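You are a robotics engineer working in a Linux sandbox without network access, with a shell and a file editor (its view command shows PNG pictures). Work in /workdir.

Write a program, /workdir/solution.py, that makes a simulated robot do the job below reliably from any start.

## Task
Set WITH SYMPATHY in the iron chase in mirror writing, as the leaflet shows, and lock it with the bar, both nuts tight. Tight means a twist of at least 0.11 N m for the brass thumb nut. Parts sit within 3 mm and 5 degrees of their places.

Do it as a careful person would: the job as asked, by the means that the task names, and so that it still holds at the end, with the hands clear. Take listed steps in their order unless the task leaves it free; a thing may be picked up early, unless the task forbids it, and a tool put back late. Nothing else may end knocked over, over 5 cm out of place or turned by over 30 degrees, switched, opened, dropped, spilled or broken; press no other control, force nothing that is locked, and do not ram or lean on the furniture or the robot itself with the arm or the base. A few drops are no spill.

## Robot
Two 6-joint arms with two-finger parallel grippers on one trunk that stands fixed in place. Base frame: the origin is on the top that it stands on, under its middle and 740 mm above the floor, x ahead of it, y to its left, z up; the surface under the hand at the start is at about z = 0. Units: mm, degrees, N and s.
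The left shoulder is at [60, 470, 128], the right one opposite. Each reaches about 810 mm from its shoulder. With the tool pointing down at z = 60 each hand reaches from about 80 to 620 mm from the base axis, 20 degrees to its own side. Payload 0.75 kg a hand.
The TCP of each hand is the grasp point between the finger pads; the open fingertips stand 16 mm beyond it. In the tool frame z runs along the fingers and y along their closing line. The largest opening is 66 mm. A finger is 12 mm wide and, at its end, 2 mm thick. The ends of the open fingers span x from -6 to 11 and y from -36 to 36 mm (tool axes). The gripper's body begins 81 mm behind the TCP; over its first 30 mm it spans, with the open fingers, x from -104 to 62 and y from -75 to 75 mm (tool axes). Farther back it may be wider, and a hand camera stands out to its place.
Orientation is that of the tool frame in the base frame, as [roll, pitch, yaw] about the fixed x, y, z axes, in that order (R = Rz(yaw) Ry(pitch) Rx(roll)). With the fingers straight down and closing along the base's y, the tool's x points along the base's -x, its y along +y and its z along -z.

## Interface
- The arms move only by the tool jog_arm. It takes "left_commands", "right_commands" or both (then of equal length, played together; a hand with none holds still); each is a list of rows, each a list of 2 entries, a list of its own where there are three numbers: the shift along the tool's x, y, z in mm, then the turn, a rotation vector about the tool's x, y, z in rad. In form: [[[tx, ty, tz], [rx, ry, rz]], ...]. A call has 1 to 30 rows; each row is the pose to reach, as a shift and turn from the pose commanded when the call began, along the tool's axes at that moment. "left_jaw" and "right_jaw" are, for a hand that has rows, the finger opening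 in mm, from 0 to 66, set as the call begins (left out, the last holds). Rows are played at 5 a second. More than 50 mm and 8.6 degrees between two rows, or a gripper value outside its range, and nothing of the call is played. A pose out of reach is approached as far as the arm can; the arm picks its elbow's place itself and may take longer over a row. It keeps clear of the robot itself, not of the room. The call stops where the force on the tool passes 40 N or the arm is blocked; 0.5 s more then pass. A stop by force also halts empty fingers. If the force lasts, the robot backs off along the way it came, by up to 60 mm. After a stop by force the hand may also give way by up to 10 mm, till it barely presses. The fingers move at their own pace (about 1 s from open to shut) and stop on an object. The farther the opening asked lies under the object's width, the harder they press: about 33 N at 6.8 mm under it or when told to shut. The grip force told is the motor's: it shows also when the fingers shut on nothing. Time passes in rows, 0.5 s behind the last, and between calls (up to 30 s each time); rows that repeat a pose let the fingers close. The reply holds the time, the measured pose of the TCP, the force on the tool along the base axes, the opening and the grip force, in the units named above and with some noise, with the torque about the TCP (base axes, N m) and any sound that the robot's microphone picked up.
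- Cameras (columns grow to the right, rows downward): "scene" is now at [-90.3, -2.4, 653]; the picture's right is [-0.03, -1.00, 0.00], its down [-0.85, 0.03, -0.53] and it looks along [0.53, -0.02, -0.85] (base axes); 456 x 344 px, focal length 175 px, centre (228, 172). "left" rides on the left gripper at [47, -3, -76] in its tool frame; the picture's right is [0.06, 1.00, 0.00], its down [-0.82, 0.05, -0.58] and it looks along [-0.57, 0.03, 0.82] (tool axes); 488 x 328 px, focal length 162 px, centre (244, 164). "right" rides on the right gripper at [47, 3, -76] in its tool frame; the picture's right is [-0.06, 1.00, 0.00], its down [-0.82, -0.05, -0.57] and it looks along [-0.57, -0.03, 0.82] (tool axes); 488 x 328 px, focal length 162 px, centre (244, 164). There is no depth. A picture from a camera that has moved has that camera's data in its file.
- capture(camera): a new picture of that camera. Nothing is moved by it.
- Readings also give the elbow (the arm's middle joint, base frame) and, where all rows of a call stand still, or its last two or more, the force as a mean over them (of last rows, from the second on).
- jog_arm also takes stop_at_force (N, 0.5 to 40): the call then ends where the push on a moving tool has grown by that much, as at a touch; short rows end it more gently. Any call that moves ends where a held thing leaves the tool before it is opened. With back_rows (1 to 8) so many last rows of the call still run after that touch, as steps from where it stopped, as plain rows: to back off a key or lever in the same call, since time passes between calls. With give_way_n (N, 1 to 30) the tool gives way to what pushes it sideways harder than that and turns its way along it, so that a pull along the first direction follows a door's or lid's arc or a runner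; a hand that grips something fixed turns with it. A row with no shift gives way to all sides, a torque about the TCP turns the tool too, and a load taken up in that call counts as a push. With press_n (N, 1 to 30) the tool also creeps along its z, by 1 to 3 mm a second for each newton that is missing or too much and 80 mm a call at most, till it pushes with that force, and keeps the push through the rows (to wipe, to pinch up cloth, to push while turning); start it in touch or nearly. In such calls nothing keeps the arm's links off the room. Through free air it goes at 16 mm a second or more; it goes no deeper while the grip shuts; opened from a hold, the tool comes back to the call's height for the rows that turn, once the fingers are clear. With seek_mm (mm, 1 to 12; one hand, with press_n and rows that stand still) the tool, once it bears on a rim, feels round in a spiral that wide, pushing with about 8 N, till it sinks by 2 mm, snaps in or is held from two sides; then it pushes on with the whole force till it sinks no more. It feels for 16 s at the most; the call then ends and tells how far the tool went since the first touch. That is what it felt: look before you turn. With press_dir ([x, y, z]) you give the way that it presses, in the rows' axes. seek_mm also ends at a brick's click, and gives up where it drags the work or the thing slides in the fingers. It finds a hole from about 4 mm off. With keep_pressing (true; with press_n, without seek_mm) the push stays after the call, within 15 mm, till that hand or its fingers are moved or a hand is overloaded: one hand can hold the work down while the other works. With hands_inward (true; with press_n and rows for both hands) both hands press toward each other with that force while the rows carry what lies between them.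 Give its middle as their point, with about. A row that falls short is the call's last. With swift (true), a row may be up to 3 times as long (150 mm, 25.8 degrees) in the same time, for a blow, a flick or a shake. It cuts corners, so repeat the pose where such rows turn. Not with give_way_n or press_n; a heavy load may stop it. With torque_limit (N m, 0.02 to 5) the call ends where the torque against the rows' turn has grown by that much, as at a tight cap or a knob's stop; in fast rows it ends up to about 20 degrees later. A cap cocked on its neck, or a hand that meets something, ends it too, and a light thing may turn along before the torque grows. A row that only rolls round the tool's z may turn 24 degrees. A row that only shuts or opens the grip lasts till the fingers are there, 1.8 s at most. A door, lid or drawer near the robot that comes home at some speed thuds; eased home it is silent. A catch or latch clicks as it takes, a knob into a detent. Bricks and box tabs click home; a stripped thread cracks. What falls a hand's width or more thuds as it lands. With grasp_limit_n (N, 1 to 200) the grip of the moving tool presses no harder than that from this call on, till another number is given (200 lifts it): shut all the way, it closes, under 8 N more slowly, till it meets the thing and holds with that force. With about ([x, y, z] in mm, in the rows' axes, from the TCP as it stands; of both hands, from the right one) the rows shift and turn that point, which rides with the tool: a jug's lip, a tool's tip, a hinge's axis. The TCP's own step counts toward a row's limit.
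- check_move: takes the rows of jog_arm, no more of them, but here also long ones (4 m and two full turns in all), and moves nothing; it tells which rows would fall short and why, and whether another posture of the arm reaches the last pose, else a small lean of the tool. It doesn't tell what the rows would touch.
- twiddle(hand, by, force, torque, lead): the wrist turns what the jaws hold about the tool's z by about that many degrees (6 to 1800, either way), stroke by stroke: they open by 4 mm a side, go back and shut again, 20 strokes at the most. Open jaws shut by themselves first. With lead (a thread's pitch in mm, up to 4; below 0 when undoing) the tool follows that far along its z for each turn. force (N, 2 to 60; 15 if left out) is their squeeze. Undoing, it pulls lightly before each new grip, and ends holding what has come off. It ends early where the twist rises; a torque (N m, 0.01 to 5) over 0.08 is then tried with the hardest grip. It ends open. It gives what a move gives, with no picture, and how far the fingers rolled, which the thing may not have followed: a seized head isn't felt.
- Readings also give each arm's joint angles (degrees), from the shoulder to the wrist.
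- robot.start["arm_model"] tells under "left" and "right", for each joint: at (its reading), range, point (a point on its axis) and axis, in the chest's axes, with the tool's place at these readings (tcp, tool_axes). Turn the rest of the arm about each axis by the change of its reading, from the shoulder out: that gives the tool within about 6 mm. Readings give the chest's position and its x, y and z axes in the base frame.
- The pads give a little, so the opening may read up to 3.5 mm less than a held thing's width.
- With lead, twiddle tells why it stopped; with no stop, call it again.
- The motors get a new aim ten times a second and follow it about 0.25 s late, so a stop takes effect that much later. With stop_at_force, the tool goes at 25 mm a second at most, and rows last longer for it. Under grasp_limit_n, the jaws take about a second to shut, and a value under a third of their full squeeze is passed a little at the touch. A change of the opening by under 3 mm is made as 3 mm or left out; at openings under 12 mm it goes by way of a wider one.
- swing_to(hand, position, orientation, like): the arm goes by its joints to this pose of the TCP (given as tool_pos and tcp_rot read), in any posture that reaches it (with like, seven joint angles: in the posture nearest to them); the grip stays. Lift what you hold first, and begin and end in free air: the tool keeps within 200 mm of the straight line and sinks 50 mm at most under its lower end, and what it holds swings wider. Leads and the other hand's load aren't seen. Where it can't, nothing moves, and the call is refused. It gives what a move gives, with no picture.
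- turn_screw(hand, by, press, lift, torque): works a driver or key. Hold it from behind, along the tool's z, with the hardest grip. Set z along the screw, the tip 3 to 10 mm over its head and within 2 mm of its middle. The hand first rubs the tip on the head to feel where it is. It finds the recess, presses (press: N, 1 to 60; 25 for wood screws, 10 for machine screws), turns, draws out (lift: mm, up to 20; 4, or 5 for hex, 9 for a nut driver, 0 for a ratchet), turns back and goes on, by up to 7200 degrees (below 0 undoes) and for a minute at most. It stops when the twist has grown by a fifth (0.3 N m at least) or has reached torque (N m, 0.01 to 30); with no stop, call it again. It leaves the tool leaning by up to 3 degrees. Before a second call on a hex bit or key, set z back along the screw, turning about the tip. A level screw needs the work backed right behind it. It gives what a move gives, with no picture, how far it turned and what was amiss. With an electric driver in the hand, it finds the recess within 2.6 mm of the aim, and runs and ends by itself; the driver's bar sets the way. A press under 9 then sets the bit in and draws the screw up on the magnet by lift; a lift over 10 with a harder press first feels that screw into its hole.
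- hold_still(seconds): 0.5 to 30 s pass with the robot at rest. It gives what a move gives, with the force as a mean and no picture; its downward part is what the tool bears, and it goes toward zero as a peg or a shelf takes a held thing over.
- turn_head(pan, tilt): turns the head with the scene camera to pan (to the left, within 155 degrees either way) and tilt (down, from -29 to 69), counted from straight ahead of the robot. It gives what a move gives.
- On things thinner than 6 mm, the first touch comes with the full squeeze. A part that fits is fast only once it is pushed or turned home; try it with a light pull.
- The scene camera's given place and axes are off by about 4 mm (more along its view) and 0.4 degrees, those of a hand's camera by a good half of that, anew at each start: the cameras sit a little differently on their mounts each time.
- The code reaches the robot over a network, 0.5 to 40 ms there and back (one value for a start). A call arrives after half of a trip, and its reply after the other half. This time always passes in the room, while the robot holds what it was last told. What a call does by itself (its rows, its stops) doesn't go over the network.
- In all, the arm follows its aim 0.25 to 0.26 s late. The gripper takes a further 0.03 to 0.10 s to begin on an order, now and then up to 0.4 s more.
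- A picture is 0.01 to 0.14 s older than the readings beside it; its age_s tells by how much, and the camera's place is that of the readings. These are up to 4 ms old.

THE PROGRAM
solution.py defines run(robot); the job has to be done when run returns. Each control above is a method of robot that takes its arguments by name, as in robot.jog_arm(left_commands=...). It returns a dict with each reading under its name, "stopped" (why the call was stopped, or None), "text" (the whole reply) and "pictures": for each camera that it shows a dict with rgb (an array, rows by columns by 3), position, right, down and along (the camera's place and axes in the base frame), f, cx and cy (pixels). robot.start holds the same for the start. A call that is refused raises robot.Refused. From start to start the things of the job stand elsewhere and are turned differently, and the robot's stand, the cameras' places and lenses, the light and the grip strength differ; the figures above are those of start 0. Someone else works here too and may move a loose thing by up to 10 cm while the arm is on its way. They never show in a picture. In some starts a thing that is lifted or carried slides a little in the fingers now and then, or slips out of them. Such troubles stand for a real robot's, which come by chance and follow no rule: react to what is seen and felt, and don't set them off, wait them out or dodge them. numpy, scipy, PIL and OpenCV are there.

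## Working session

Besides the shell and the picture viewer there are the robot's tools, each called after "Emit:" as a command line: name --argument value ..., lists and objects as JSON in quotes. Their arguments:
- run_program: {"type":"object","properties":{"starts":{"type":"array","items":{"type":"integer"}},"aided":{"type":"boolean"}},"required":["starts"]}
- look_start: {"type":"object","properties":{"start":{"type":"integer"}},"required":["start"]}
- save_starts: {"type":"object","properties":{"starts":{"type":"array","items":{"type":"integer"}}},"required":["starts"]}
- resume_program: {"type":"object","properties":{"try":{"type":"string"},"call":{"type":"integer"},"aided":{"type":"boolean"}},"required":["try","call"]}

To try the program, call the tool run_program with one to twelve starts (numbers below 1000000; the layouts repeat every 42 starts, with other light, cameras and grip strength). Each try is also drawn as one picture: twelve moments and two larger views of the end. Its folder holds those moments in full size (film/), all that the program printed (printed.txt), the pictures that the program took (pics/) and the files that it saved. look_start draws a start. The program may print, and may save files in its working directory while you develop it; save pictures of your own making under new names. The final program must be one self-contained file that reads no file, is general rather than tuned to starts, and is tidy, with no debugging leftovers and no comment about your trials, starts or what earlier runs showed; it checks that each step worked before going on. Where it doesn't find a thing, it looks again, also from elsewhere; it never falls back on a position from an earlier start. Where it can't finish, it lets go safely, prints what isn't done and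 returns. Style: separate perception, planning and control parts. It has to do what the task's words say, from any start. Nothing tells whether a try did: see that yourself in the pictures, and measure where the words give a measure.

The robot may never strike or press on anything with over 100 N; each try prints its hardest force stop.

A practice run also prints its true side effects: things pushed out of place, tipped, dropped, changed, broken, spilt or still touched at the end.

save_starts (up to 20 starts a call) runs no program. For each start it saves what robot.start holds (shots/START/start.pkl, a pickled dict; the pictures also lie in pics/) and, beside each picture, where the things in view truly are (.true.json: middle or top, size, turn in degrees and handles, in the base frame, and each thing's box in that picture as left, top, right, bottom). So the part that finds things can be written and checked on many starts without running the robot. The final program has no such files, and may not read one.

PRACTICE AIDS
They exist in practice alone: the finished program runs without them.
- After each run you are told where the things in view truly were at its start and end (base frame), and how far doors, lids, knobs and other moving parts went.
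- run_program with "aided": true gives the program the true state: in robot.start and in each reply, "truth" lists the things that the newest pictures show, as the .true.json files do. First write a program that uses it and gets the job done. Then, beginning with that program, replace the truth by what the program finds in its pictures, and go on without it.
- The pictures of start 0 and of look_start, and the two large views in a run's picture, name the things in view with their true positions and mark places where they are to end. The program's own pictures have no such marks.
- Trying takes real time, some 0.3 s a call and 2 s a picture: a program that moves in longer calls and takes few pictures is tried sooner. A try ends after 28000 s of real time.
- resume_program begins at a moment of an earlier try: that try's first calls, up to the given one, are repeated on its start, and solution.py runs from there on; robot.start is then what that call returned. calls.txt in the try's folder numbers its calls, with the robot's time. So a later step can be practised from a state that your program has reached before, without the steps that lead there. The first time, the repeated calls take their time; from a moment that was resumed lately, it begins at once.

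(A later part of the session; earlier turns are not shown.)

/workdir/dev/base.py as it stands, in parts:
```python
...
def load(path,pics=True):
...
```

```bash
cd /workdir; cat > dev/e_h4.py <<'E'
import pickle,glob,numpy as np
X,Y=np.arange(-14,14.01,.25),np.arange(-18,18.01,.25)
def middle(t,cols,end,half):
    ways=np.arange(end-half,end+half+.01,.25); ends=[]
    for s in (-1,1):
        q=t[np.ix_(np.round((np.array(cols)+14)*4).astype(int),np.round((s*ways+18)*4).astype(int))].mean(0)
        ends.append(s*np.average(ways[1:],weights=np.maximum(np.diff(q),0)**2+1e-9))
    return np.mean(ends)
for half in (2.25,3):
  for cosmin in (.9,.8,.7):
    P=[];V=[]
    for fn in sorted(glob.glob('tmp/h_0*.pkl')):
        for r in pickle.load(open(fn,'rb')):
            if r['name']=='H' and r['kind']=='read' and r['n']>1:
                a=w=0
                for p in r['patches']:
                    e=p['eye']-[0,0,11.5]; d=np.linalg.norm(e); f=e[2]/d
                    if f>cosmin and (p['labels'][20:-20,16:-16]==4).mean()>.9:
                        v=middle(p['tones'],(-2,0,2),2.25,half)-middle(p['tones'],(-7.75,-6.5,6.5,7.75),12.25,half)
                        k=(f*150/d)**4; a+=k*np.clip(v,-.8,.8); w+=k
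                        if d<170: V.append(v)
                P.append((a/(w+.3),w,r['margin']))
    P=np.array(P); print(half,cosmin,len(P),'rise %.2f sd %.2f min %.2f'%(P[:,0].mean(),P[:,0].std(),P[:,0].min()),'none',(P[:,1]==0).sum(),'| close views %d mean %.2f sd %.2f min %.2f'%(len(V),np.mean(V),np.std(V),min(V)),'| 4042',P[-1].round(2))
E
python3 dev/e_h4.py
```

```text
2.25 0.9 50 rise 0.34 sd 0.11 min 0.00 none 1 | close views 66 mean 0.42 sd 0.14 min 0.07 | 4042 [0.52 3.6  0.  ]
2.25 0.8 50 rise 0.35 sd 0.09 min 0.14 none 0 | close views 66 mean 0.42 sd 0.14 min 0.07 | 4042 [0.52 3.6  0.  ]
2.25 0.7 50 rise 0.35 sd 0.09 min 0.14 none 0 | close views 67 mean 0.42 sd 0.14 min 0.07 | 4042 [0.52 3.6  0.  ]
3 0.9 50 rise 0.35 sd 0.13 min 0.00 none 1 | close views 66 mean 0.43 sd 0.16 min -0.01 | 4042 [0.53 3.6  0.  ]
3 0.8 50 rise 0.35 sd 0.11 min 0.10 none 0 | close views 66 mean 0.43 sd 0.16 min -0.01 | 4042 [0.53 3.6  0.  ]
3 0.7 50 rise 0.36 sd 0.11 min 0.10 none 0 | close views 67 mean 0.44 sd 0.16 min -0.01 | 4042 [0.53 3.6  0.  ]
```

```bash
cd /workdir && ls src && wc -l src/* && cp tmp/final_054.py solution.py && md5sum solution.py && cat dev/build.sh && cat dev/ed.py
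```

```text
10_geometry.py
20_shapes.py
30_camera.py
40_parts.py
50_chain.py
60_plan.py
70_arm.py
80_job.py
    96 src/10_geometry.py
   277 src/20_shapes.py
   342 src/30_camera.py
   506 src/40_parts.py
    63 src/50_chain.py
   337 src/60_plan.py
   205 src/70_arm.py
   773 src/80_job.py
  2599 total
ade0bbb886e6e7b53f0906528ae16eeb  solution.py
#!/bin/bash
# build.sh [extra python line] : dev build; build.sh final : tidy build
cd /workdir
cat src/*.py dev/devhead.py > dev/sol.py
if [ "$1" = final ]; then cat src/*.py | grep -v '#dev$' > solution.py
elif [ -f "$1" ]; then cat dev/sol.py "$1" > solution.py
else (cat dev/sol.py; echo "$1") > solution.py; fi
python3 -c "import ast;ast.parse(open('solution.py').read())"; python3 -m pyflakes solution.py 2>/dev/null | head
def sub(f,a,b):
    import glob
    f=glob.glob(f'/workdir/src/{f}*')[0]; s=open(f).read(); assert s.count(a)==1,(f,s.count(a),a); open(f,'w').write(s.replace(a,b))
def cut(f,a,b,new):
    import glob
    f=glob.glob(f'/workdir/src/{f}*')[0]; s=open(f).read(); assert s.count(a)==1,(f,s.count(a),a); i=s.index(a); j=s.index(b,i+1) if b else len(s); open(f,'w').write(s[:i]+new+s[j:])
```

```bash
cd /workdir && cat src/60*
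```

```text
SAFE_HEIGHT = 60.0
PUSH_OPENING, NUT_OPENING = 56, 35
NEVER = np.inf
STANCES = [np.eye(3)] + [turned(angle) for turned in (ry, rx) for angle in (np.pi / 2, -np.pi / 2)] + [rx(np.pi)]
NUT_HOLD = pose(ry(np.pi), (3.3, 0, NUT_HALF[2] - 15 + TIP[2]))
Pick = collections.namedtuple('Pick', 'cost arm grasp opening')
Move = collections.namedtuple('Move', 'cost part pick target rest')


class Grasp(collections.namedtuple('Grasp', 'hold width cost roll', defaults=[0.0])):
    """The tool's pose on a part. Fingers that come in rolled aside turn the part to themselves as they shut."""

    @property
    def entry(self):
        return self.hold @ pose(rx(self.roll), TIP) @ shift(*-TIP) if self.roll else self.hold


def grasp_at(tip, closing, approach, width, cost):
    return Grasp(pose(np.c_[np.cross(closing, approach), closing, approach], tip) @ shift(*-TIP), width, cost)


def shallow_grasps(shape, axis, top, depth, pitches):
    """Grasps from above whose fingertips reach just so deep, as the chase's walls allow no more."""
    return [grasp_at((top - depth + 5 * abs(np.sin(pitch))) * UP, sign * np.eye(3)[axis],
                     turn(pitch * np.eye(3)[axis]) @ -UP, 2 * shape.half[axis], (pitch / (25 * DEG)) ** 2)
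            for pitch in np.array(pitches) * DEG for sign in (-1, 1)]


def slid(grasps, distances):
    return [Grasp(shift(y=distance) @ grasp.hold, grasp.width, grasp.cost + abs(distance) / 20)
            for distance in distances for grasp in grasps]


@functools.lru_cache
def setting_grasps(shape):
    """The grasps in which a part can be put in its place."""
    if shape is NUT:
        return [Grasp(yaw @ NUT_HOLD, 2 * NUT_HALF[0], 0) for yaw in symmetries(NUT)]
    if shape is BAR:
        return shallow_grasps(shape, 0, shape.half[2], 9, (0, -12, 12, -24, 24))
    if shape is STRIP:
        return slid(shallow_grasps(shape, 0, shape.half[2], 6, (0, -12, 12, -24, 24)), (0, -22, 22))
    return shallow_grasps(shape, 1, shape.half[2] - GLYPH_HEIGHT, 6.3, (0, -10, 10, -20, 20, -30, 30))


@functools.lru_cache
def carrying_grasps(shape):
    """Grasps through a part's middle from all round it."""
    if shape is NUT:
        closings, tip = [(rz(yaw)[:, 0], 2 * NUT_HALF[0], 0) for yaw in np.arange(0, 180, 30) * DEG], 3 * UP
    else:
        axes = (0, 2) if shape in (STRIP, BAR) else (0, 1, 2)
        closings, tip = [(np.eye(3)[axis], 2 * shape.half[axis], axis == 2) for axis in axes], -UP
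    grasps = [grasp_at(tip, sign * closing, turn(angle * closing) @ (np.eye(3)[0] if closing[2] else -UP), width, cost)
              for closing, width, cost in closings for sign in (-1, 1) for angle in np.arange(0, 360, 10) * DEG]
    if shape is STRIP:
        return slid([grasp._replace(hold=grasp.hold @ shift(z=-2)) for grasp in grasps], (0, -35, 35, -70, 70))
    return grasps


@functools.lru_cache
def awkward_grasps(shape):
    """Grasps for a part that is hemmed in: nearer to its outside, off its middle or with the hand leaning away."""
    grasps = []
    for hold, width, cost, _ in carrying_grasps(shape):
        spare = max((shape.half / (np.abs(hold[:3, 2]) + 1e-6)).min() - 6, 0)
        for back in (0, 1):
            for aside, roll in ((0, 0), (-4, 0), (4, 0), (0, -10), (0, 10), (0, -18), (0, 18)):
                extra = 2 * back + abs(roll + aside) / 5
                grasps.append(Grasp(hold @ shift(aside, 0, -back * spare), width, cost + extra, roll * DEG))
    return grasps


def release_room(shape):
    """How much wider than a part the fingers open to let go of it."""
    return 5 if shape in (STRIP, BAR) else 11


def backed_off(tools, height=SAFE_HEIGHT + 18):
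    """The poses from which the tool comes in along its fingers, and from which its camera sees the goal."""
    tips = tools[..., 2, 3] + tools[..., 2, :3] @ TIP
    result = np.array(tools)
    result[..., :3, 3] -= tools[..., :3, 2] * 48
    result[..., 2, 3] += np.maximum(height - tips + 48 * tools[..., 2, 2], 0)
    return result


class Planner:
    """Chooses grasps, resting places, ways and viewpoints that the arms reach and that touch nothing."""

    def __init__(self, bench, arms, base):
        self.bench, self.arms, self.base = bench, arms, base
        self.failures = []
        self.fixtures = [MAT_SOLID, (base @ shift(z=300), np.array([50, 50, 300]))]
        self.fixtures += [(shift(47, y, MAT_TOP + 4), np.array([3.5, 3.5, 4])) for y in (-152, 152)]
        for arm in arms:
            foot = base @ shift(*arm.chain.shoulder[:2])
            self.fixtures += [(foot @ pose(rz(yaw * DEG)), np.array([101, 42, 16])) for yaw in (0, 45, 90, 135)]
            self.fixtures += [(foot @ pose(rz(yaw * DEG)), np.array([58, 45, 160])) for yaw in (0, 60, 120)]

    def obstacles(self, *but):
        return self.fixtures + [solid for part in self.bench.parts if part not in but for solid in part.solids()]

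    def is_clear(self, tool, opening, part):
        """Whether a hand at this pose touches nothing but the part."""
        return clearance(tool, hand_points(round(opening)), self.obstacles(part)) > 0

    def strain(self, arm, tools):
        """What it costs an arm to work at these poses; infinite where it can't."""
        joints, above = arm.solve(tools), arm.solve(backed_off(tools))
        slack = np.minimum(arm.chain.slack(joints), arm.chain.slack(above))
        tilt = np.arccos(np.clip(-tools[..., 2, 2], -1, 1))
        wrist = tools[..., :2, 3] - 130 * tools[..., :2, 2]
        crowding = sum(np.exp((160 - np.linalg.norm(wrist - column[:2, 3], axis=-1)) / 30)
                       for column in (self.base, arm.calibration.shoulder))
        cost = 3 * np.exp(-np.maximum(slack, 0) / (7 * DEG)) + (tilt / (30 * DEG)) ** 2 + np.minimum(crowding, 5)
        cost = cost + (np.maximum(65 * DEG - np.nan_to_num(joints[..., 2]), 0) / (25 * DEG)) ** 2
        cost = cost + np.exp((np.maximum(folding(joints), folding(above)) - 155 * DEG) / (2 * DEG))
        for failed_arm, failed in self.failures:
            if failed_arm is arm:
                apart = np.linalg.norm((tools - failed)[..., :3, :] * (40, 40, 40, 1), axis=(-2, -1))
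                cost = cost + 3 * np.exp(-(apart / 25) ** 2)
        return np.where((slack > 2 * DEG) & (tilt < 52 * DEG), cost, NEVER)

    def _arc(self, arm, start, end, points):
        """Postures from one to another, lifted where the hand or its load would sink on the way."""
        turns = np.abs(end - start) / DEG
        postures = np.linspace(start, end, 2 + int(turns[:5].max() / 6 + turns[5] / 20))
        tools = np.array([arm.tool_at(joints) for joints in postures])
        lowest = (tools[:, 2, :3] @ points[:, :3].T).min(1) + tools[:, 2, 3]
        floor = np.clip(max(lowest[0], lowest[-1]), SAFE_HEIGHT, SAFE_HEIGHT + 15)
        tools[1:-1, 2, 3] += np.maximum(floor - lowest[1:-1], 0)
        return list(arm.solve(tools[1:]))

    def route(self, arm, start, goal, load=None, carried=None, before=(), after=(), room=4.0):
        """A free way from a posture to a tool pose, or None; the robot is asked about the whole trip."""
        points = hand_points(66) if load is None else np.vstack([hand_points(50), load])
        solids, end = self.obstacles(carried), arm.solve(goal)
        ends = [arm.tool_at(start), goal]
        raised = [shift(z=max(150 - tool[2, 3], 0)) @ tool for tool in ends]
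        central = [shift(x=np.clip(-10 - tool[0, 3], -110, 130)) @ tool for tool in raised]
        for vias in ([], raised, central, central[:1], central[1:]):
            stops = [start] + [arm.solve(tool) for tool in vias] + [end]
            if arm.chain.slack(np.array(stops[1:])).min() <= 0:
                continue
            path = [joints for a, b in zip(stops, stops[1:]) for joints in self._arc(arm, a, b, points)]
            if (arm.chain.slack(np.array(path)).min() > -4 * DEG
                    and all(clearance(arm.tool_at(joints), points, solids) > room for joints in path[:-1])
                    and arm.permits([*before, *path, *after])):
                return path
        return None

    def _pick(self, part, arm, grasp, cost):
        """The pick with the widest opening that leaves the fingers room, or None."""
        tool, solids = part.frame @ grasp.entry, self.obstacles(part)
        shut = clearance(tool, hand_points(round(grasp.width)), solids)
        for spare in (14, 9, 6) if shut > 1 else ():
            room = min(shut, clearance(tool, hand_points(round(grasp.width + spare)), solids))
            if room > (1 if spare == 6 else min(shut - 0.5, 2.5)):
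                return Pick(cost + 3 * np.exp(-room / 1.5) + (14 - spare) / 10, arm, grasp, round(grasp.width + spare))
        return None

    def _picks(self, part, grasps, extra=None):
        tools, picks = part.frame @ np.array([grasp.entry for grasp in grasps]), []
        for arm in self.arms:
            costs = self.strain(arm, tools) + [grasp.cost for grasp in grasps] + (extra[arm] if extra else 0)
            picks += [self._pick(part, arm, grasps[index], costs[index]) for index in np.nonzero(costs < NEVER)[0]]
        return sorted(filter(None, picks), key=lambda pick: pick.cost)

    def _workable(self, move):
        arm, hold = move.pick.arm, move.pick.grasp.hold
        take, leave = move.part.frame @ move.pick.grasp.entry, move.target @ hold
        above, load = arm.solve(backed_off(take)), load_points(move.part.shape, inverse(hold))
        there = self.route(arm, arm.joints, backed_off(take), after=[arm.solve(take)])
        return there is not None and self.route(arm, above, shift(z=55) @ leave, load, move.part, there,
                                                [arm.solve(leave)]) is not None

    def _setting_costs(self, shape, goals):
        """For each arm and setting grasp, the cheapest of the goals and its cost."""
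        grasps = setting_grasps(shape)
        tools = np.array(goals)[:, None] @ np.array([grasp.hold for grasp in grasps])
        free = np.array([[clearance(tool, hand_points(40), self.fixtures) > 2 for tool in row] for row in tools])
        costs = {arm: np.where(free, self.strain(arm, tools), NEVER) for arm in self.arms}
        return grasps, {arm: costs[arm].min(0) for arm in costs}, {arm: costs[arm].argmin(0) for arm in costs}

    def direct(self, part, goals):
        """A move that takes a part straight to one of its goals, or None."""
        grasps, costs, best = self._setting_costs(part.shape, goals)
        for pick in self._picks(part, grasps, costs)[:8]:
            index = next(index for index, grasp in enumerate(grasps) if grasp is pick.grasp)
            move = Move(pick.cost, part, pick, goals[best[pick.arm][index]], None)
            if self._workable(move):
                return move
        return None

    def _free_spots(self, part):
        """Places on the mat with room round them, and a cost for how crowded each is."""
        spots = lattice(np.arange(-115.0, 116, 23), np.arange(-375.0, 376, 25), [MAT_TOP + 6])
        room = (MAT_HALF + 25 - np.abs(spots[:, :2])).min(1)
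        for frame, half in self.obstacles(part)[1:]:
            room = np.minimum(room, np.linalg.norm(np.maximum(np.abs(apply(inverse(frame), spots)) - half, 0), axis=1))
        return spots[room > 26] * (1, 1, 0), 4 * np.exp((26 - room[room > 26]) / 14)

    @staticmethod
    def _releases(shape, pick, stance):
        """The ways to hold a part on or nearly on a face so that it settles there, each with a cost."""
        closing, approach = pick.grasp.hold[:3, 1:3].T
        if abs(stance[2] @ closing) < 0.1:
            footing = 7 if shape is NUT else np.abs(np.cross(stance[2], closing)) @ shape.half
            steadiness = max(np.arctan2(footing, np.abs(stance[2]) @ shape.half) / DEG - 15, 0) * (footing < 30)
            tilts = [tilt * closing for tilt in (0, -10, 10, -20, 20) if abs(tilt) <= steadiness]
        else:
            tilts = [np.array([0, tilt, 0]) for tilt in {BAR: (-45, 45), STRIP: (-40, 40)}.get(shape, ())]
        for tilt in tilts:
            rotation = stance @ turn(tilt * DEG)
            foot = -np.sign(rotation[2].round(3)) * shape.half
            release = pose(rotation, stance @ foot * (1, 1, 0) - rotation @ foot)
            if shape is NUT and stance[2, 2] > 0.9:
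                release[2, 3] -= 5.8 * np.sin(lean(release))
            if rotation[2] @ approach < -np.cos((51 if shape is STRIP else 46) * DEG):
                yield tilt @ tilt / 14 ** 2, release

    def _restings(self, part, picks, goals=None):
        """Moves that lay a part down elsewhere, the best first: upright, and where it can then be set."""
        spots, crowding = self._free_spots(part)
        yaws = np.arange(0, 360, 30) * DEG
        places = np.array([pose(rz(yaw), spot + MAT_TOP * UP) for spot in spots for yaw in yaws])
        ways = np.linalg.norm(places[:, :3, 3] - part.centre, axis=1)
        worth = np.repeat(crowding, len(yaws)) + ways / 400 + 2 * (ways < 30)
        if goals:
            grasps, costs, _ = self._setting_costs(part.shape, goals)
            tools = places[:, None] @ shift(z=part.shape.half[2]) @ np.array([grasp.hold for grasp in grasps])
            onward = [self.strain(arm, tools) + costs[arm] + [grasp.cost for grasp in grasps] for arm in self.arms]
            worth += np.minimum(np.min(onward, (0, 2)), 15)
            worth += np.linalg.norm(places[:, :3, 3] - goals[0][:3, 3], axis=1) / 400
        solids, load = self.obstacles(part), load_points(part.shape, np.eye(4))

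        def has_room(move):
            hand = hand_points(round(move.pick.grasp.width + release_room(part.shape) - 1))
            return (clearance(move.target @ move.pick.grasp.hold, hand, solids) > 1.5
                    and clearance(shift(z=3) @ move.target, load, solids[1:]) > 8)

        for stance in STANCES[:1] if part.shape in (STRIP, BAR) else STANCES:
            moves, rest = [], pose(stance, np.abs(stance[2]) @ part.shape.half * UP)
            for pick in picks:
                for cost, release in self._releases(part.shape, pick, stance):
                    total = pick.cost + cost + worth + self.strain(pick.arm, places @ release @ pick.grasp.hold)
                    moves += [Move(total[index], part, pick, places[index] @ release, places[index] @ rest)
                              for index in np.argsort(total)[:12 + 400 // len(picks)] if total[index] < NEVER]
            yield from itertools.islice(filter(has_room, sorted(moves, key=lambda move: move.cost)[:600]), 12)

    def relay(self, part, goals=None):
        """A move that takes a part to a better place on the mat, or None."""
        for grasps in (carrying_grasps, awkward_grasps):
            picks = self._picks(part, grasps(part.shape))[:120]
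            move = next(filter(self._workable, self._restings(part, picks, goals)), None) if picks else None
            if move:
                return move
        return None

    def unload(self, arm):
        """A move that lays down what a hand holds, or None."""
        hold, load = inverse(arm.held), load_points(arm.load.shape, arm.held)
        moves = self._restings(arm.load, [Pick(0, arm, Grasp(hold, arm.opening + 1, 0), 0)])
        return next((move for move in moves
                     if self.route(arm, arm.joints, shift(z=55) @ move.target @ hold, load, arm.load)), None)

    def make_room(self, part):
        """A move that takes away a loose neighbour of a part that can't be gripped."""
        points, lift = load_points(part.shape, np.eye(4)), shift(z=50)
        gaps = {other: clearance(lift @ part.frame, points, [(lift @ frame, half) for frame, half in other.solids()])
                for other in self.bench.loose if other is not part}
        near = sorted((other for other in gaps if gaps[other] < 20), key=gaps.get)
        return next(filter(None, map(self.relay, near[:3])), None)

    def next_move(self, parts, goals):
        """The next move toward having one of the parts at a goal: straight there, by the mat, or a neighbour away."""
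        for plan in (lambda part: self.direct(part, goals), lambda part: self.relay(part, goals), self.make_room):
            moves = list(filter(None, map(plan, parts)))
            if moves:
                return min(moves, key=lambda move: move.cost)
        return None

    def push(self, slot):
        """The arm and the tool pose at which open fingers just touch a strip that lies in its place."""
        tools, tips = [], hand_points(PUSH_OPENING)[:, :3]
        for tilt in np.array([-10, 0, 10, 20]) * DEG:
            tool = pose(tool_down(0, tilt), (0, 0, 6 - STRIP_HALF[2])) @ shift(*-TIP)
            low = apply(tool, tips)[apply(tool, tips)[:, 2] < STRIP_HALF[2] + 1]
            behind = shift(-low[:, 0].max() - STRIP_HALF[0] - ROUNDING)
            tools.append(self.bench.chase.frame @ slot.frame @ behind @ tool)
        return self.easiest(tools)

    def easiest(self, tools):
        """The arm and the one of these tool poses that suit each other best."""
        choices = [(cost + arm.parked + np.abs(arm.solve(tool) - arm.joints)[5] / 3, arm, tool)
                   for arm in self.arms for cost, tool in zip(self.strain(arm, np.array(tools)), tools) if cost < NEVER]
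        return min(choices, key=lambda choice: choice[0])[1:] if choices else None

    def viewpoints(self, points, normals, count, heights, tilts, pitch, seen=(), arms=None):
        """Picks arms and tool poses whose pictures together show these bits of surface best."""
        reach = 1.3 * max(heights)
        axes = [np.arange(low - reach, high + reach, pitch) for low, high in zip(points.min(0)[:2], points.max(0)[:2])]
        places = lattice(*axes, heights)
        places = places[(places[:, 0] > -300) & (places[:, 0] < 140)]
        rotations = [tool_down(yaw, tilt) for yaw in np.arange(0, 360, 30) * DEG for tilt in np.array(tilts) * DEG]
        tools = np.tile(np.array([pose(rotation) for rotation in rotations]), (len(places), 1, 1))
        tools[:, :3, 3] = np.repeat(places, len(rotations), axis=0)
        arms = arms or self.arms
        strains = np.array([self.strain(arm, tools) + 0.5 * arm.parked for arm in arms])
        usable = np.nonzero(strains.min(0) < 6)[0]
        usable = RANDOM.permutation(usable)[:int(1.2e6 / len(points))]
        tools, strain, takers = tools[usable], strains.min(0)[usable], strains.argmin(0)[usable]

        def shown(cameras):
            sight = np.float32(points)[None] - np.float32(cameras[:, None, :3, 3])
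            distance = np.linalg.norm(sight, axis=-1)
            x, y, z = np.moveaxis(sight @ np.float32(cameras[:, :3, :3]), -1, 0)
            past_fingers = (y < -0.3 * z) | (np.abs(x) < 0.22 * z + 0.25 * np.maximum(y, 0))
            free = (np.abs(x) < 1.3 * z) & (np.abs(y) < 0.9 * z) & past_fingers
            facing = np.maximum(-(sight * np.float32(normals)).sum(-1) / distance, 0)
            return free * (facing * 150 / np.maximum(distance, 130)) ** 2

        showing = shown(tools @ np.array([arm.calibration.mount for arm in arms])[takers])
        need = np.exp(-1.5 * shown(np.array([view.frame for view in seen])).sum(0)) if seen else np.ones(len(points))
        showing, chosen, solids = 1 - np.exp(-1.5 * showing), [], self.obstacles()
        for _ in range(count):
            merit = showing @ np.float32(need) * np.exp(-strain / 12)
            for index in np.argsort(-merit)[:40]:
                arm, strain[index] = arms[takers[index]], NEVER
                if clearance(tools[index], hand_points(66), solids) > 12 and self.route(arm, arm.joints, tools[index]):
                    chosen.append((arm, tools[index]))
                    need = need * (1 - showing[index])
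                    break
        return chosen
```

```bash
cd /workdir && cat src/70*; cat src/50*
```

```text
# ======================================================================================================
# Control
# ======================================================================================================

LEVERS = np.array([25.0, 25.0, 55.0])
DIP = 3 * DEG
# A strip looks square, but its sides are 13 and 14 mm apart. A grip that reads less than this is across the 13.
STRIP_NARROW = 12.35
# Twists on a nut in N m. It needs 0.11; for the noise in their measure it is given FIRM once, or SNUG in three grips.
SEATED, SNUG, FIRM = 0.1, 0.16, 0.23


class Trouble(Exception):
    """A step didn't go as planned."""


class Arm:
    """Moves one arm to true poses, allowing for its calibration and its joints' sag and friction."""

    def __init__(self, robot, name, base):
        self.robot, self.name = robot, name
        start, picture = robot.start, robot.start['pictures'][name]
        self.chain = Chain(start['arm_model'][name], start['chest position'])
        self.calibration = Calibration(self.chain, base, inverse(self.chain.start) @ reported_pose(picture),
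                                       (picture['f'], picture['cx'], picture['cy']))
        self.joints, self.bias, self.anchor = PARKED, np.zeros(6), np.eye(4)
        self._read(start)
        self.aim, self.in_step, self.parked = self.joints, False, False
        self.load = self.held = None

    def tool_at(self, joints):
        return self.anchor @ self.calibration.tool(joints)

    def tool(self):
        return self.tool_at(self.joints)

    def solve(self, tool):
        return self.calibration.joints(inverse(self.anchor) @ tool)

    def _read(self, reply):
        rotation = Rotation.from_euler('xyz', reply[self.name + '_tcp_rot'], degrees=True).as_matrix()
        joints = self.chain.solve(pose(rotation, reply[self.name + '_tool_pos']))
        self.joints = self.joints if np.isnan(joints).any() else joints
        self.opening, self.reply = reply[self.name + '_opening'], reply

    def _lag(self, joints, direction):
        """Where the joints come to rest, counted from their aim, after moving in these directions."""
        load = np.sin(joints[1])
        sag = np.array([0, 0.6 + 0.65 * load, 0.52, 0, -0.04, 0])
        friction = np.array([0.13, 0.44 + 0.47 * load, 0.38, 0.13, 0.19, 0.18])
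        return (sag - direction * friction) * DEG + self.bias

    def swing(self, posture):
        """Goes to a posture by the joints, which works from a stretched arm too. A refusal leaves the arm as it is."""
        aim = posture - self._lag(posture, 0)
        frame = self.chain.forward(aim)
        angles = Rotation.from_matrix(frame[:3, :3]).as_euler('xyz', degrees=True)
        with contextlib.suppress(self.robot.Refused):
            self._read(self.robot.swing_to(hand=self.name, position=frame[:3, 3].tolist(), orientation=angles.tolist(),
                                           like=self.reply[self.name + '_joint angles']))
            self.aim, self.in_step = aim, True

    def resume_aim(self):
        """After a stop the commanded pose isn't known; this sets it anew where the arm stands."""
        if not self.in_step:
            self.swing(self.joints)

    def _rows(self, aims):
        """The rows for these aims; their turns run on past half a circle."""
        origin, rows, last = inverse(self.chain.forward(self.aim)), [], np.zeros(3)
        for aim in aims:
            step = origin @ self.chain.forward(aim)
            vector = turn_vector(step[:3, :3])
            last = min(vector, vector - 2 * np.pi * unit(vector), key=lambda choice: np.linalg.norm(choice - last))
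            rows.append([step[:3, 3].tolist(), last.tolist()])
        return {self.name + '_commands': rows}

    def permits(self, path):
        """Asks the robot whether the hand stays well clear of its own arm on a path that folds that arm."""
        path = np.array(path)
        if folding(path).max() < 142 * DEG:
            return True
        some = path[np.unique(np.linspace(0, len(path) - 1, 29).round().astype(int))]
        some[:, 2] += 1.2 * DEG
        try:
            return "the robot's body" not in self.robot.check_move(**self._rows(some))['text']
        except self.robot.Refused:
            return True

    def play(self, aims, **options):
        """Plays a list of joint aims as rows."""
        for first in range(0, len(aims), 30):
            batch = aims[first:first + 30]
            try:
                self._read(self.robot.jog_arm(**self._rows(batch), **options))
            except self.robot.Refused as refusal:
                raise Trouble(f'a move of the {self.name} arm was refused: {refusal}')
            self.aim = batch[-1]
            if self.reply['stopped'] or 'out of reach' in self.reply['text']:
                self.aim, self.in_step = self.joints, False
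                raise Trouble(f"{self.name} arm {(self.reply['stopped'] or 'out of reach').split(';')[0]}")

    def follow(self, path, step=70.0, free=True, rest=0, **options):
        """Goes through the postures of a path, at most step mm a row, starting and ending gently."""
        if self.chain.slack(np.array(path)).min() < -6 * DEG:
            raise Trouble(f'the {self.name} arm cannot reach that far')
        corners = [self.joints] + list(path)
        dense = np.vstack([np.linspace(a, b, 10, endpoint=False) for a, b in zip(corners, corners[1:])] + [corners[-1]])
        frames = [self.chain.forward(joints) for joints in dense]
        gaps = np.array([difference(b, a) for a, b in zip(frames, frames[1:])])
        lengths = np.maximum(np.linalg.norm(gaps[:, :3], axis=1), 230 * np.linalg.norm(gaps[:, 3:], axis=1))
        along = np.r_[0, np.cumsum(lengths + 1e-6)]
        count = int(np.ceil(along[-1] / step + 0.8))
        speeds = np.minimum(1, np.minimum(np.arange(1, count + 1) * 0.6, np.arange(count, 0, -1) * 0.4))
        marks = np.cumsum(speeds) / speeds.sum() * along[-1]
        postures = np.array([np.interp(marks, along, column) for column in dense.T]).T
        direction, aims = np.zeros(6), []
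        for before, after in zip([self.joints] + list(postures), postures):
            direction = np.clip(direction + (after - before) / (0.08 * DEG), -1, 1)
            aims.append(after - self._lag(after, direction))
        self.play(aims + aims[-1:] * rest, swift=step > 22, **options)
        if free:
            moved = np.abs(direction) > 0.9
            self.bias += 0.3 * moved * np.clip(self.joints - postures[-1], -0.5 * DEG, 0.5 * DEG)

    def line(self, target):
        """The postures along the straight way from the tool's pose to a target."""
        start = self.tool()
        gap = difference(target, start)
        count = 1 + int(max(np.linalg.norm(gap[:3]) / 15, np.linalg.norm(gap[3:]) / (8 * DEG)))
        return [self.solve(nudged(start, gap * i / count)) for i in range(1, count + 1)]

    def reach(self, target, step=20.0, **options):
        self.follow(self.line(target), step, **options)

    def creep(self, target, step=5.0):
        """A slow straight move that may end in touch with something."""
        self.reach(target, step, free=False, stop_at_force=22)

    def miss(self, target, give=0.0, joints=None):
        """How far the tool is from a pose; heights within give count as right."""
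        gap = difference(target, self.tool_at(self.joints if joints is None else joints))
        return max(np.hypot(np.linalg.norm(gap[:2]), max(abs(gap[2]) - give, 0)), np.linalg.norm(gap[3:] * LEVERS))

    def _correction(self, target, tolerance, give):
        """A posture near enough to a pose, if it can be by moving the wrist alone, whose joints are the finest."""
        tool, weights = self.tool(), np.r_[1, 1, 1 / (1 + give / tolerance), LEVERS]
        slopes = np.array([difference(self.tool_at(self.joints + 1e-4 * axis), tool) for axis in np.eye(6)])
        slopes *= weights / 1e-4
        for coarse in ([], [0], [2], [1], [0, 2], [0, 1], [0, 1, 2]):
            goal, used = self.joints.copy(), coarse + [3, 4, 5]
            goal[used] += np.linalg.lstsq(slopes[used].T, difference(target, tool) * weights, rcond=None)[0]
            if self.miss(target, 0.8 * give, goal) < 0.7 * tolerance:
                break
        return goal

    def settle(self, target, tolerance, give=0.5, tries=6):
        """Closes in on a near pose: joints that are well off are made to slip, the others to creep."""
        for _ in range(tries):
            if self.miss(target, give) < tolerance:
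                break
            goal = self._correction(target, tolerance, give)
            push = np.clip((goal - self.joints) / (0.1 * DEG), -1, 1)
            kick, rest = goal - self._lag(goal, push), goal - self._lag(goal, 0)
            before = self.joints  #dev
            self.play([(self.aim + kick) / 2, kick, kick, (kick + rest) / 2, rest, rest])
            self.bias += 0.3 * (np.abs(push) == 1) * np.clip(self.joints - goal, -0.3 * DEG, 0.3 * DEG)
            rep(self, f'      settle {(goal - before) / DEG} {(self.joints - before) / DEG}', target)  #dev
        return self.miss(target, give)

    def set_jaw(self, width):
        """Moves the fingers while the joints are aimed so that they neither press nor slip."""
        self.resume_aim()
        rest = self.joints - self._lag(self.joints, 0)
        self.play([(self.aim + rest) / 2, rest])
        self.play([rest] * 2, **{self.name + '_jaw': float(np.clip(width, 0, 66))})

    def roll_range(self):
        """How far the wrist can roll each way where it stands."""
        ends = []
        for limit in (-165 * DEG, 165 * DEG):
            paths = [np.linspace(self.joints, np.r_[self.joints[:5], angle], 20)
                     for angle in np.linspace(limit, self.joints[5], 10)]
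            ends.append(next(filter(self.permits, paths), paths[-1])[-1, 5])
        return ends

    def twist(self):
        """The torque on the wrist's roll in N m, less its friction: the mean of two noisy measures of it.

        One is the robot's reading; the other is how far that joint trails its aim."""
        read = -self.tool()[:3, 2] @ self.reply[self.name + '_torque'] - 0.03
        return (read + 0.145 * ((self.aim[5] - self.joints[5]) / DEG - 0.4)) / 2

    def look(self):
        """Takes a hand picture; where the mat places it, that also corrects the tool's pose nearby."""
        picture = self.robot.capture(camera=self.name)['pictures'][self.name]
        view = self.calibration.locate(picture, self.opening, self.load is None)
        self.joints = view.joints
        self.anchor = view.frame @ inverse(self.calibration.tool(view.joints) @ self.calibration.mount)
        if self.load:
            self.load.frame = self.tool() @ self.held
        self.robot.note('view', hand=self.name, frame=view.frame, lens=view.lens, located=view.located, kind=KIND[0], mount=self.calibration.mount, opening=self.opening)  #dev
        return view


# ======================================================================================================
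# Planning
# ======================================================================================================

def folding(joints):
    """How far postures curl the hand in toward the arm's own column, which it meets at about 158 degrees."""
    return joints[..., 2] + 0.35 * joints[..., 4]


class Chain:
    """An arm's nominal kinematics: waist, shoulder, elbow, forearm roll, wrist pitch and wrist roll."""

    WAIST_ROOM = np.array([-76.5, 65]) * DEG

    def __init__(self, model, chest):
        points = np.array(model['point']) + chest
        tool = pose(np.array(model['tool_axes']).T, np.array(model['tcp']) + chest)
        links = np.diff([points[1], points[3], points[5], tool[:3, 3]], axis=0)
        upper, fore = np.arctan2(links[:2] @ unit((points[5] - points[1]) * (1, 1, 0)), links[:2, 2])
        self.shoulder, self.lengths = points[1], np.linalg.norm(links, axis=1)
        self.start = pose(Rotation.from_matrix(tool[:3, :3]).as_matrix(), tool[:3, 3])
        self.limits = np.delete(model['range'], 2, axis=0).T * DEG
        self.limits[:, 1:3] += (upper - model['at'][1] * DEG, fore - upper - model['at'][3] * DEG)
        self.limits[:, 0] = np.sort(np.sign(self.shoulder[1]) * self.WAIST_ROOM)

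    def links(self, joints):
        """The tool's pose, and each joint's axis and pivot."""
        waist = rz(joints[0])
        upper = waist @ ry(joints[1])
        fore = upper @ ry(joints[2])
        wrist = fore @ rz(joints[3]) @ ry(joints[4])
        elbow = self.shoulder + self.lengths[0] * upper[:, 2]
        centre = elbow + self.lengths[1] * fore[:, 2]
        return (pose(wrist @ rz(joints[5]), centre + self.lengths[2] * wrist[:, 2]),
                np.array([UP, waist[:, 1], waist[:, 1], fore[:, 2], wrist[:, 1], wrist[:, 2]]),
                np.array([self.shoulder, self.shoulder, elbow, centre, centre, centre]))

    def forward(self, joints):
        return self.links(joints)[0]

    def solve(self, tools):
        """The postures for one or many tool poses; not a number where a pose is out of reach."""
        upper, fore, hand = self.lengths
        x, y, z = np.moveaxis(tools[..., :3, 3] - hand * tools[..., :3, 2] - self.shoulder, -1, 0)
        bend = (x * x + y * y + z * z - upper ** 2 - fore ** 2) / (2 * upper * fore)
        waist, elbow = np.arctan2(y, x), np.arccos(np.where(np.abs(bend) > 1, np.nan, bend))
        shoulder = np.arctan2(np.hypot(x, y), z) - np.arctan2(fore * np.sin(elbow), upper + fore * bend)
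        first, second, third = np.moveaxis(tools[..., :3, :3], -2, 0)
        for_waist, for_pitch = waist[..., None], (shoulder + elbow)[..., None]
        ahead = np.cos(for_waist) * first + np.sin(for_waist) * second
        aside = np.cos(for_waist) * second - np.sin(for_waist) * first
        under = np.cos(for_pitch) * ahead - np.sin(for_pitch) * third
        along = np.sin(for_pitch) * ahead + np.cos(for_pitch) * third
        return np.stack([waist, shoulder, elbow, np.arctan2(aside[..., 2], under[..., 2]),
                         np.arccos(np.clip(along[..., 2], -1, 1)), np.arctan2(along[..., 1], -along[..., 0])], -1)

    def slack(self, joints):
        """How far postures are from the joints' limits, a stretched elbow and a straight wrist."""
        low = np.maximum(self.limits[0], np.array([-120, -180, 12, -100, 12, -180]) * DEG)
        high = np.minimum(self.limits[1], np.array([120, 180, 180, 100, 180, 180]) * DEG)
        return np.nan_to_num(np.minimum(joints - low, high - joints).min(-1), nan=-np.pi)
```

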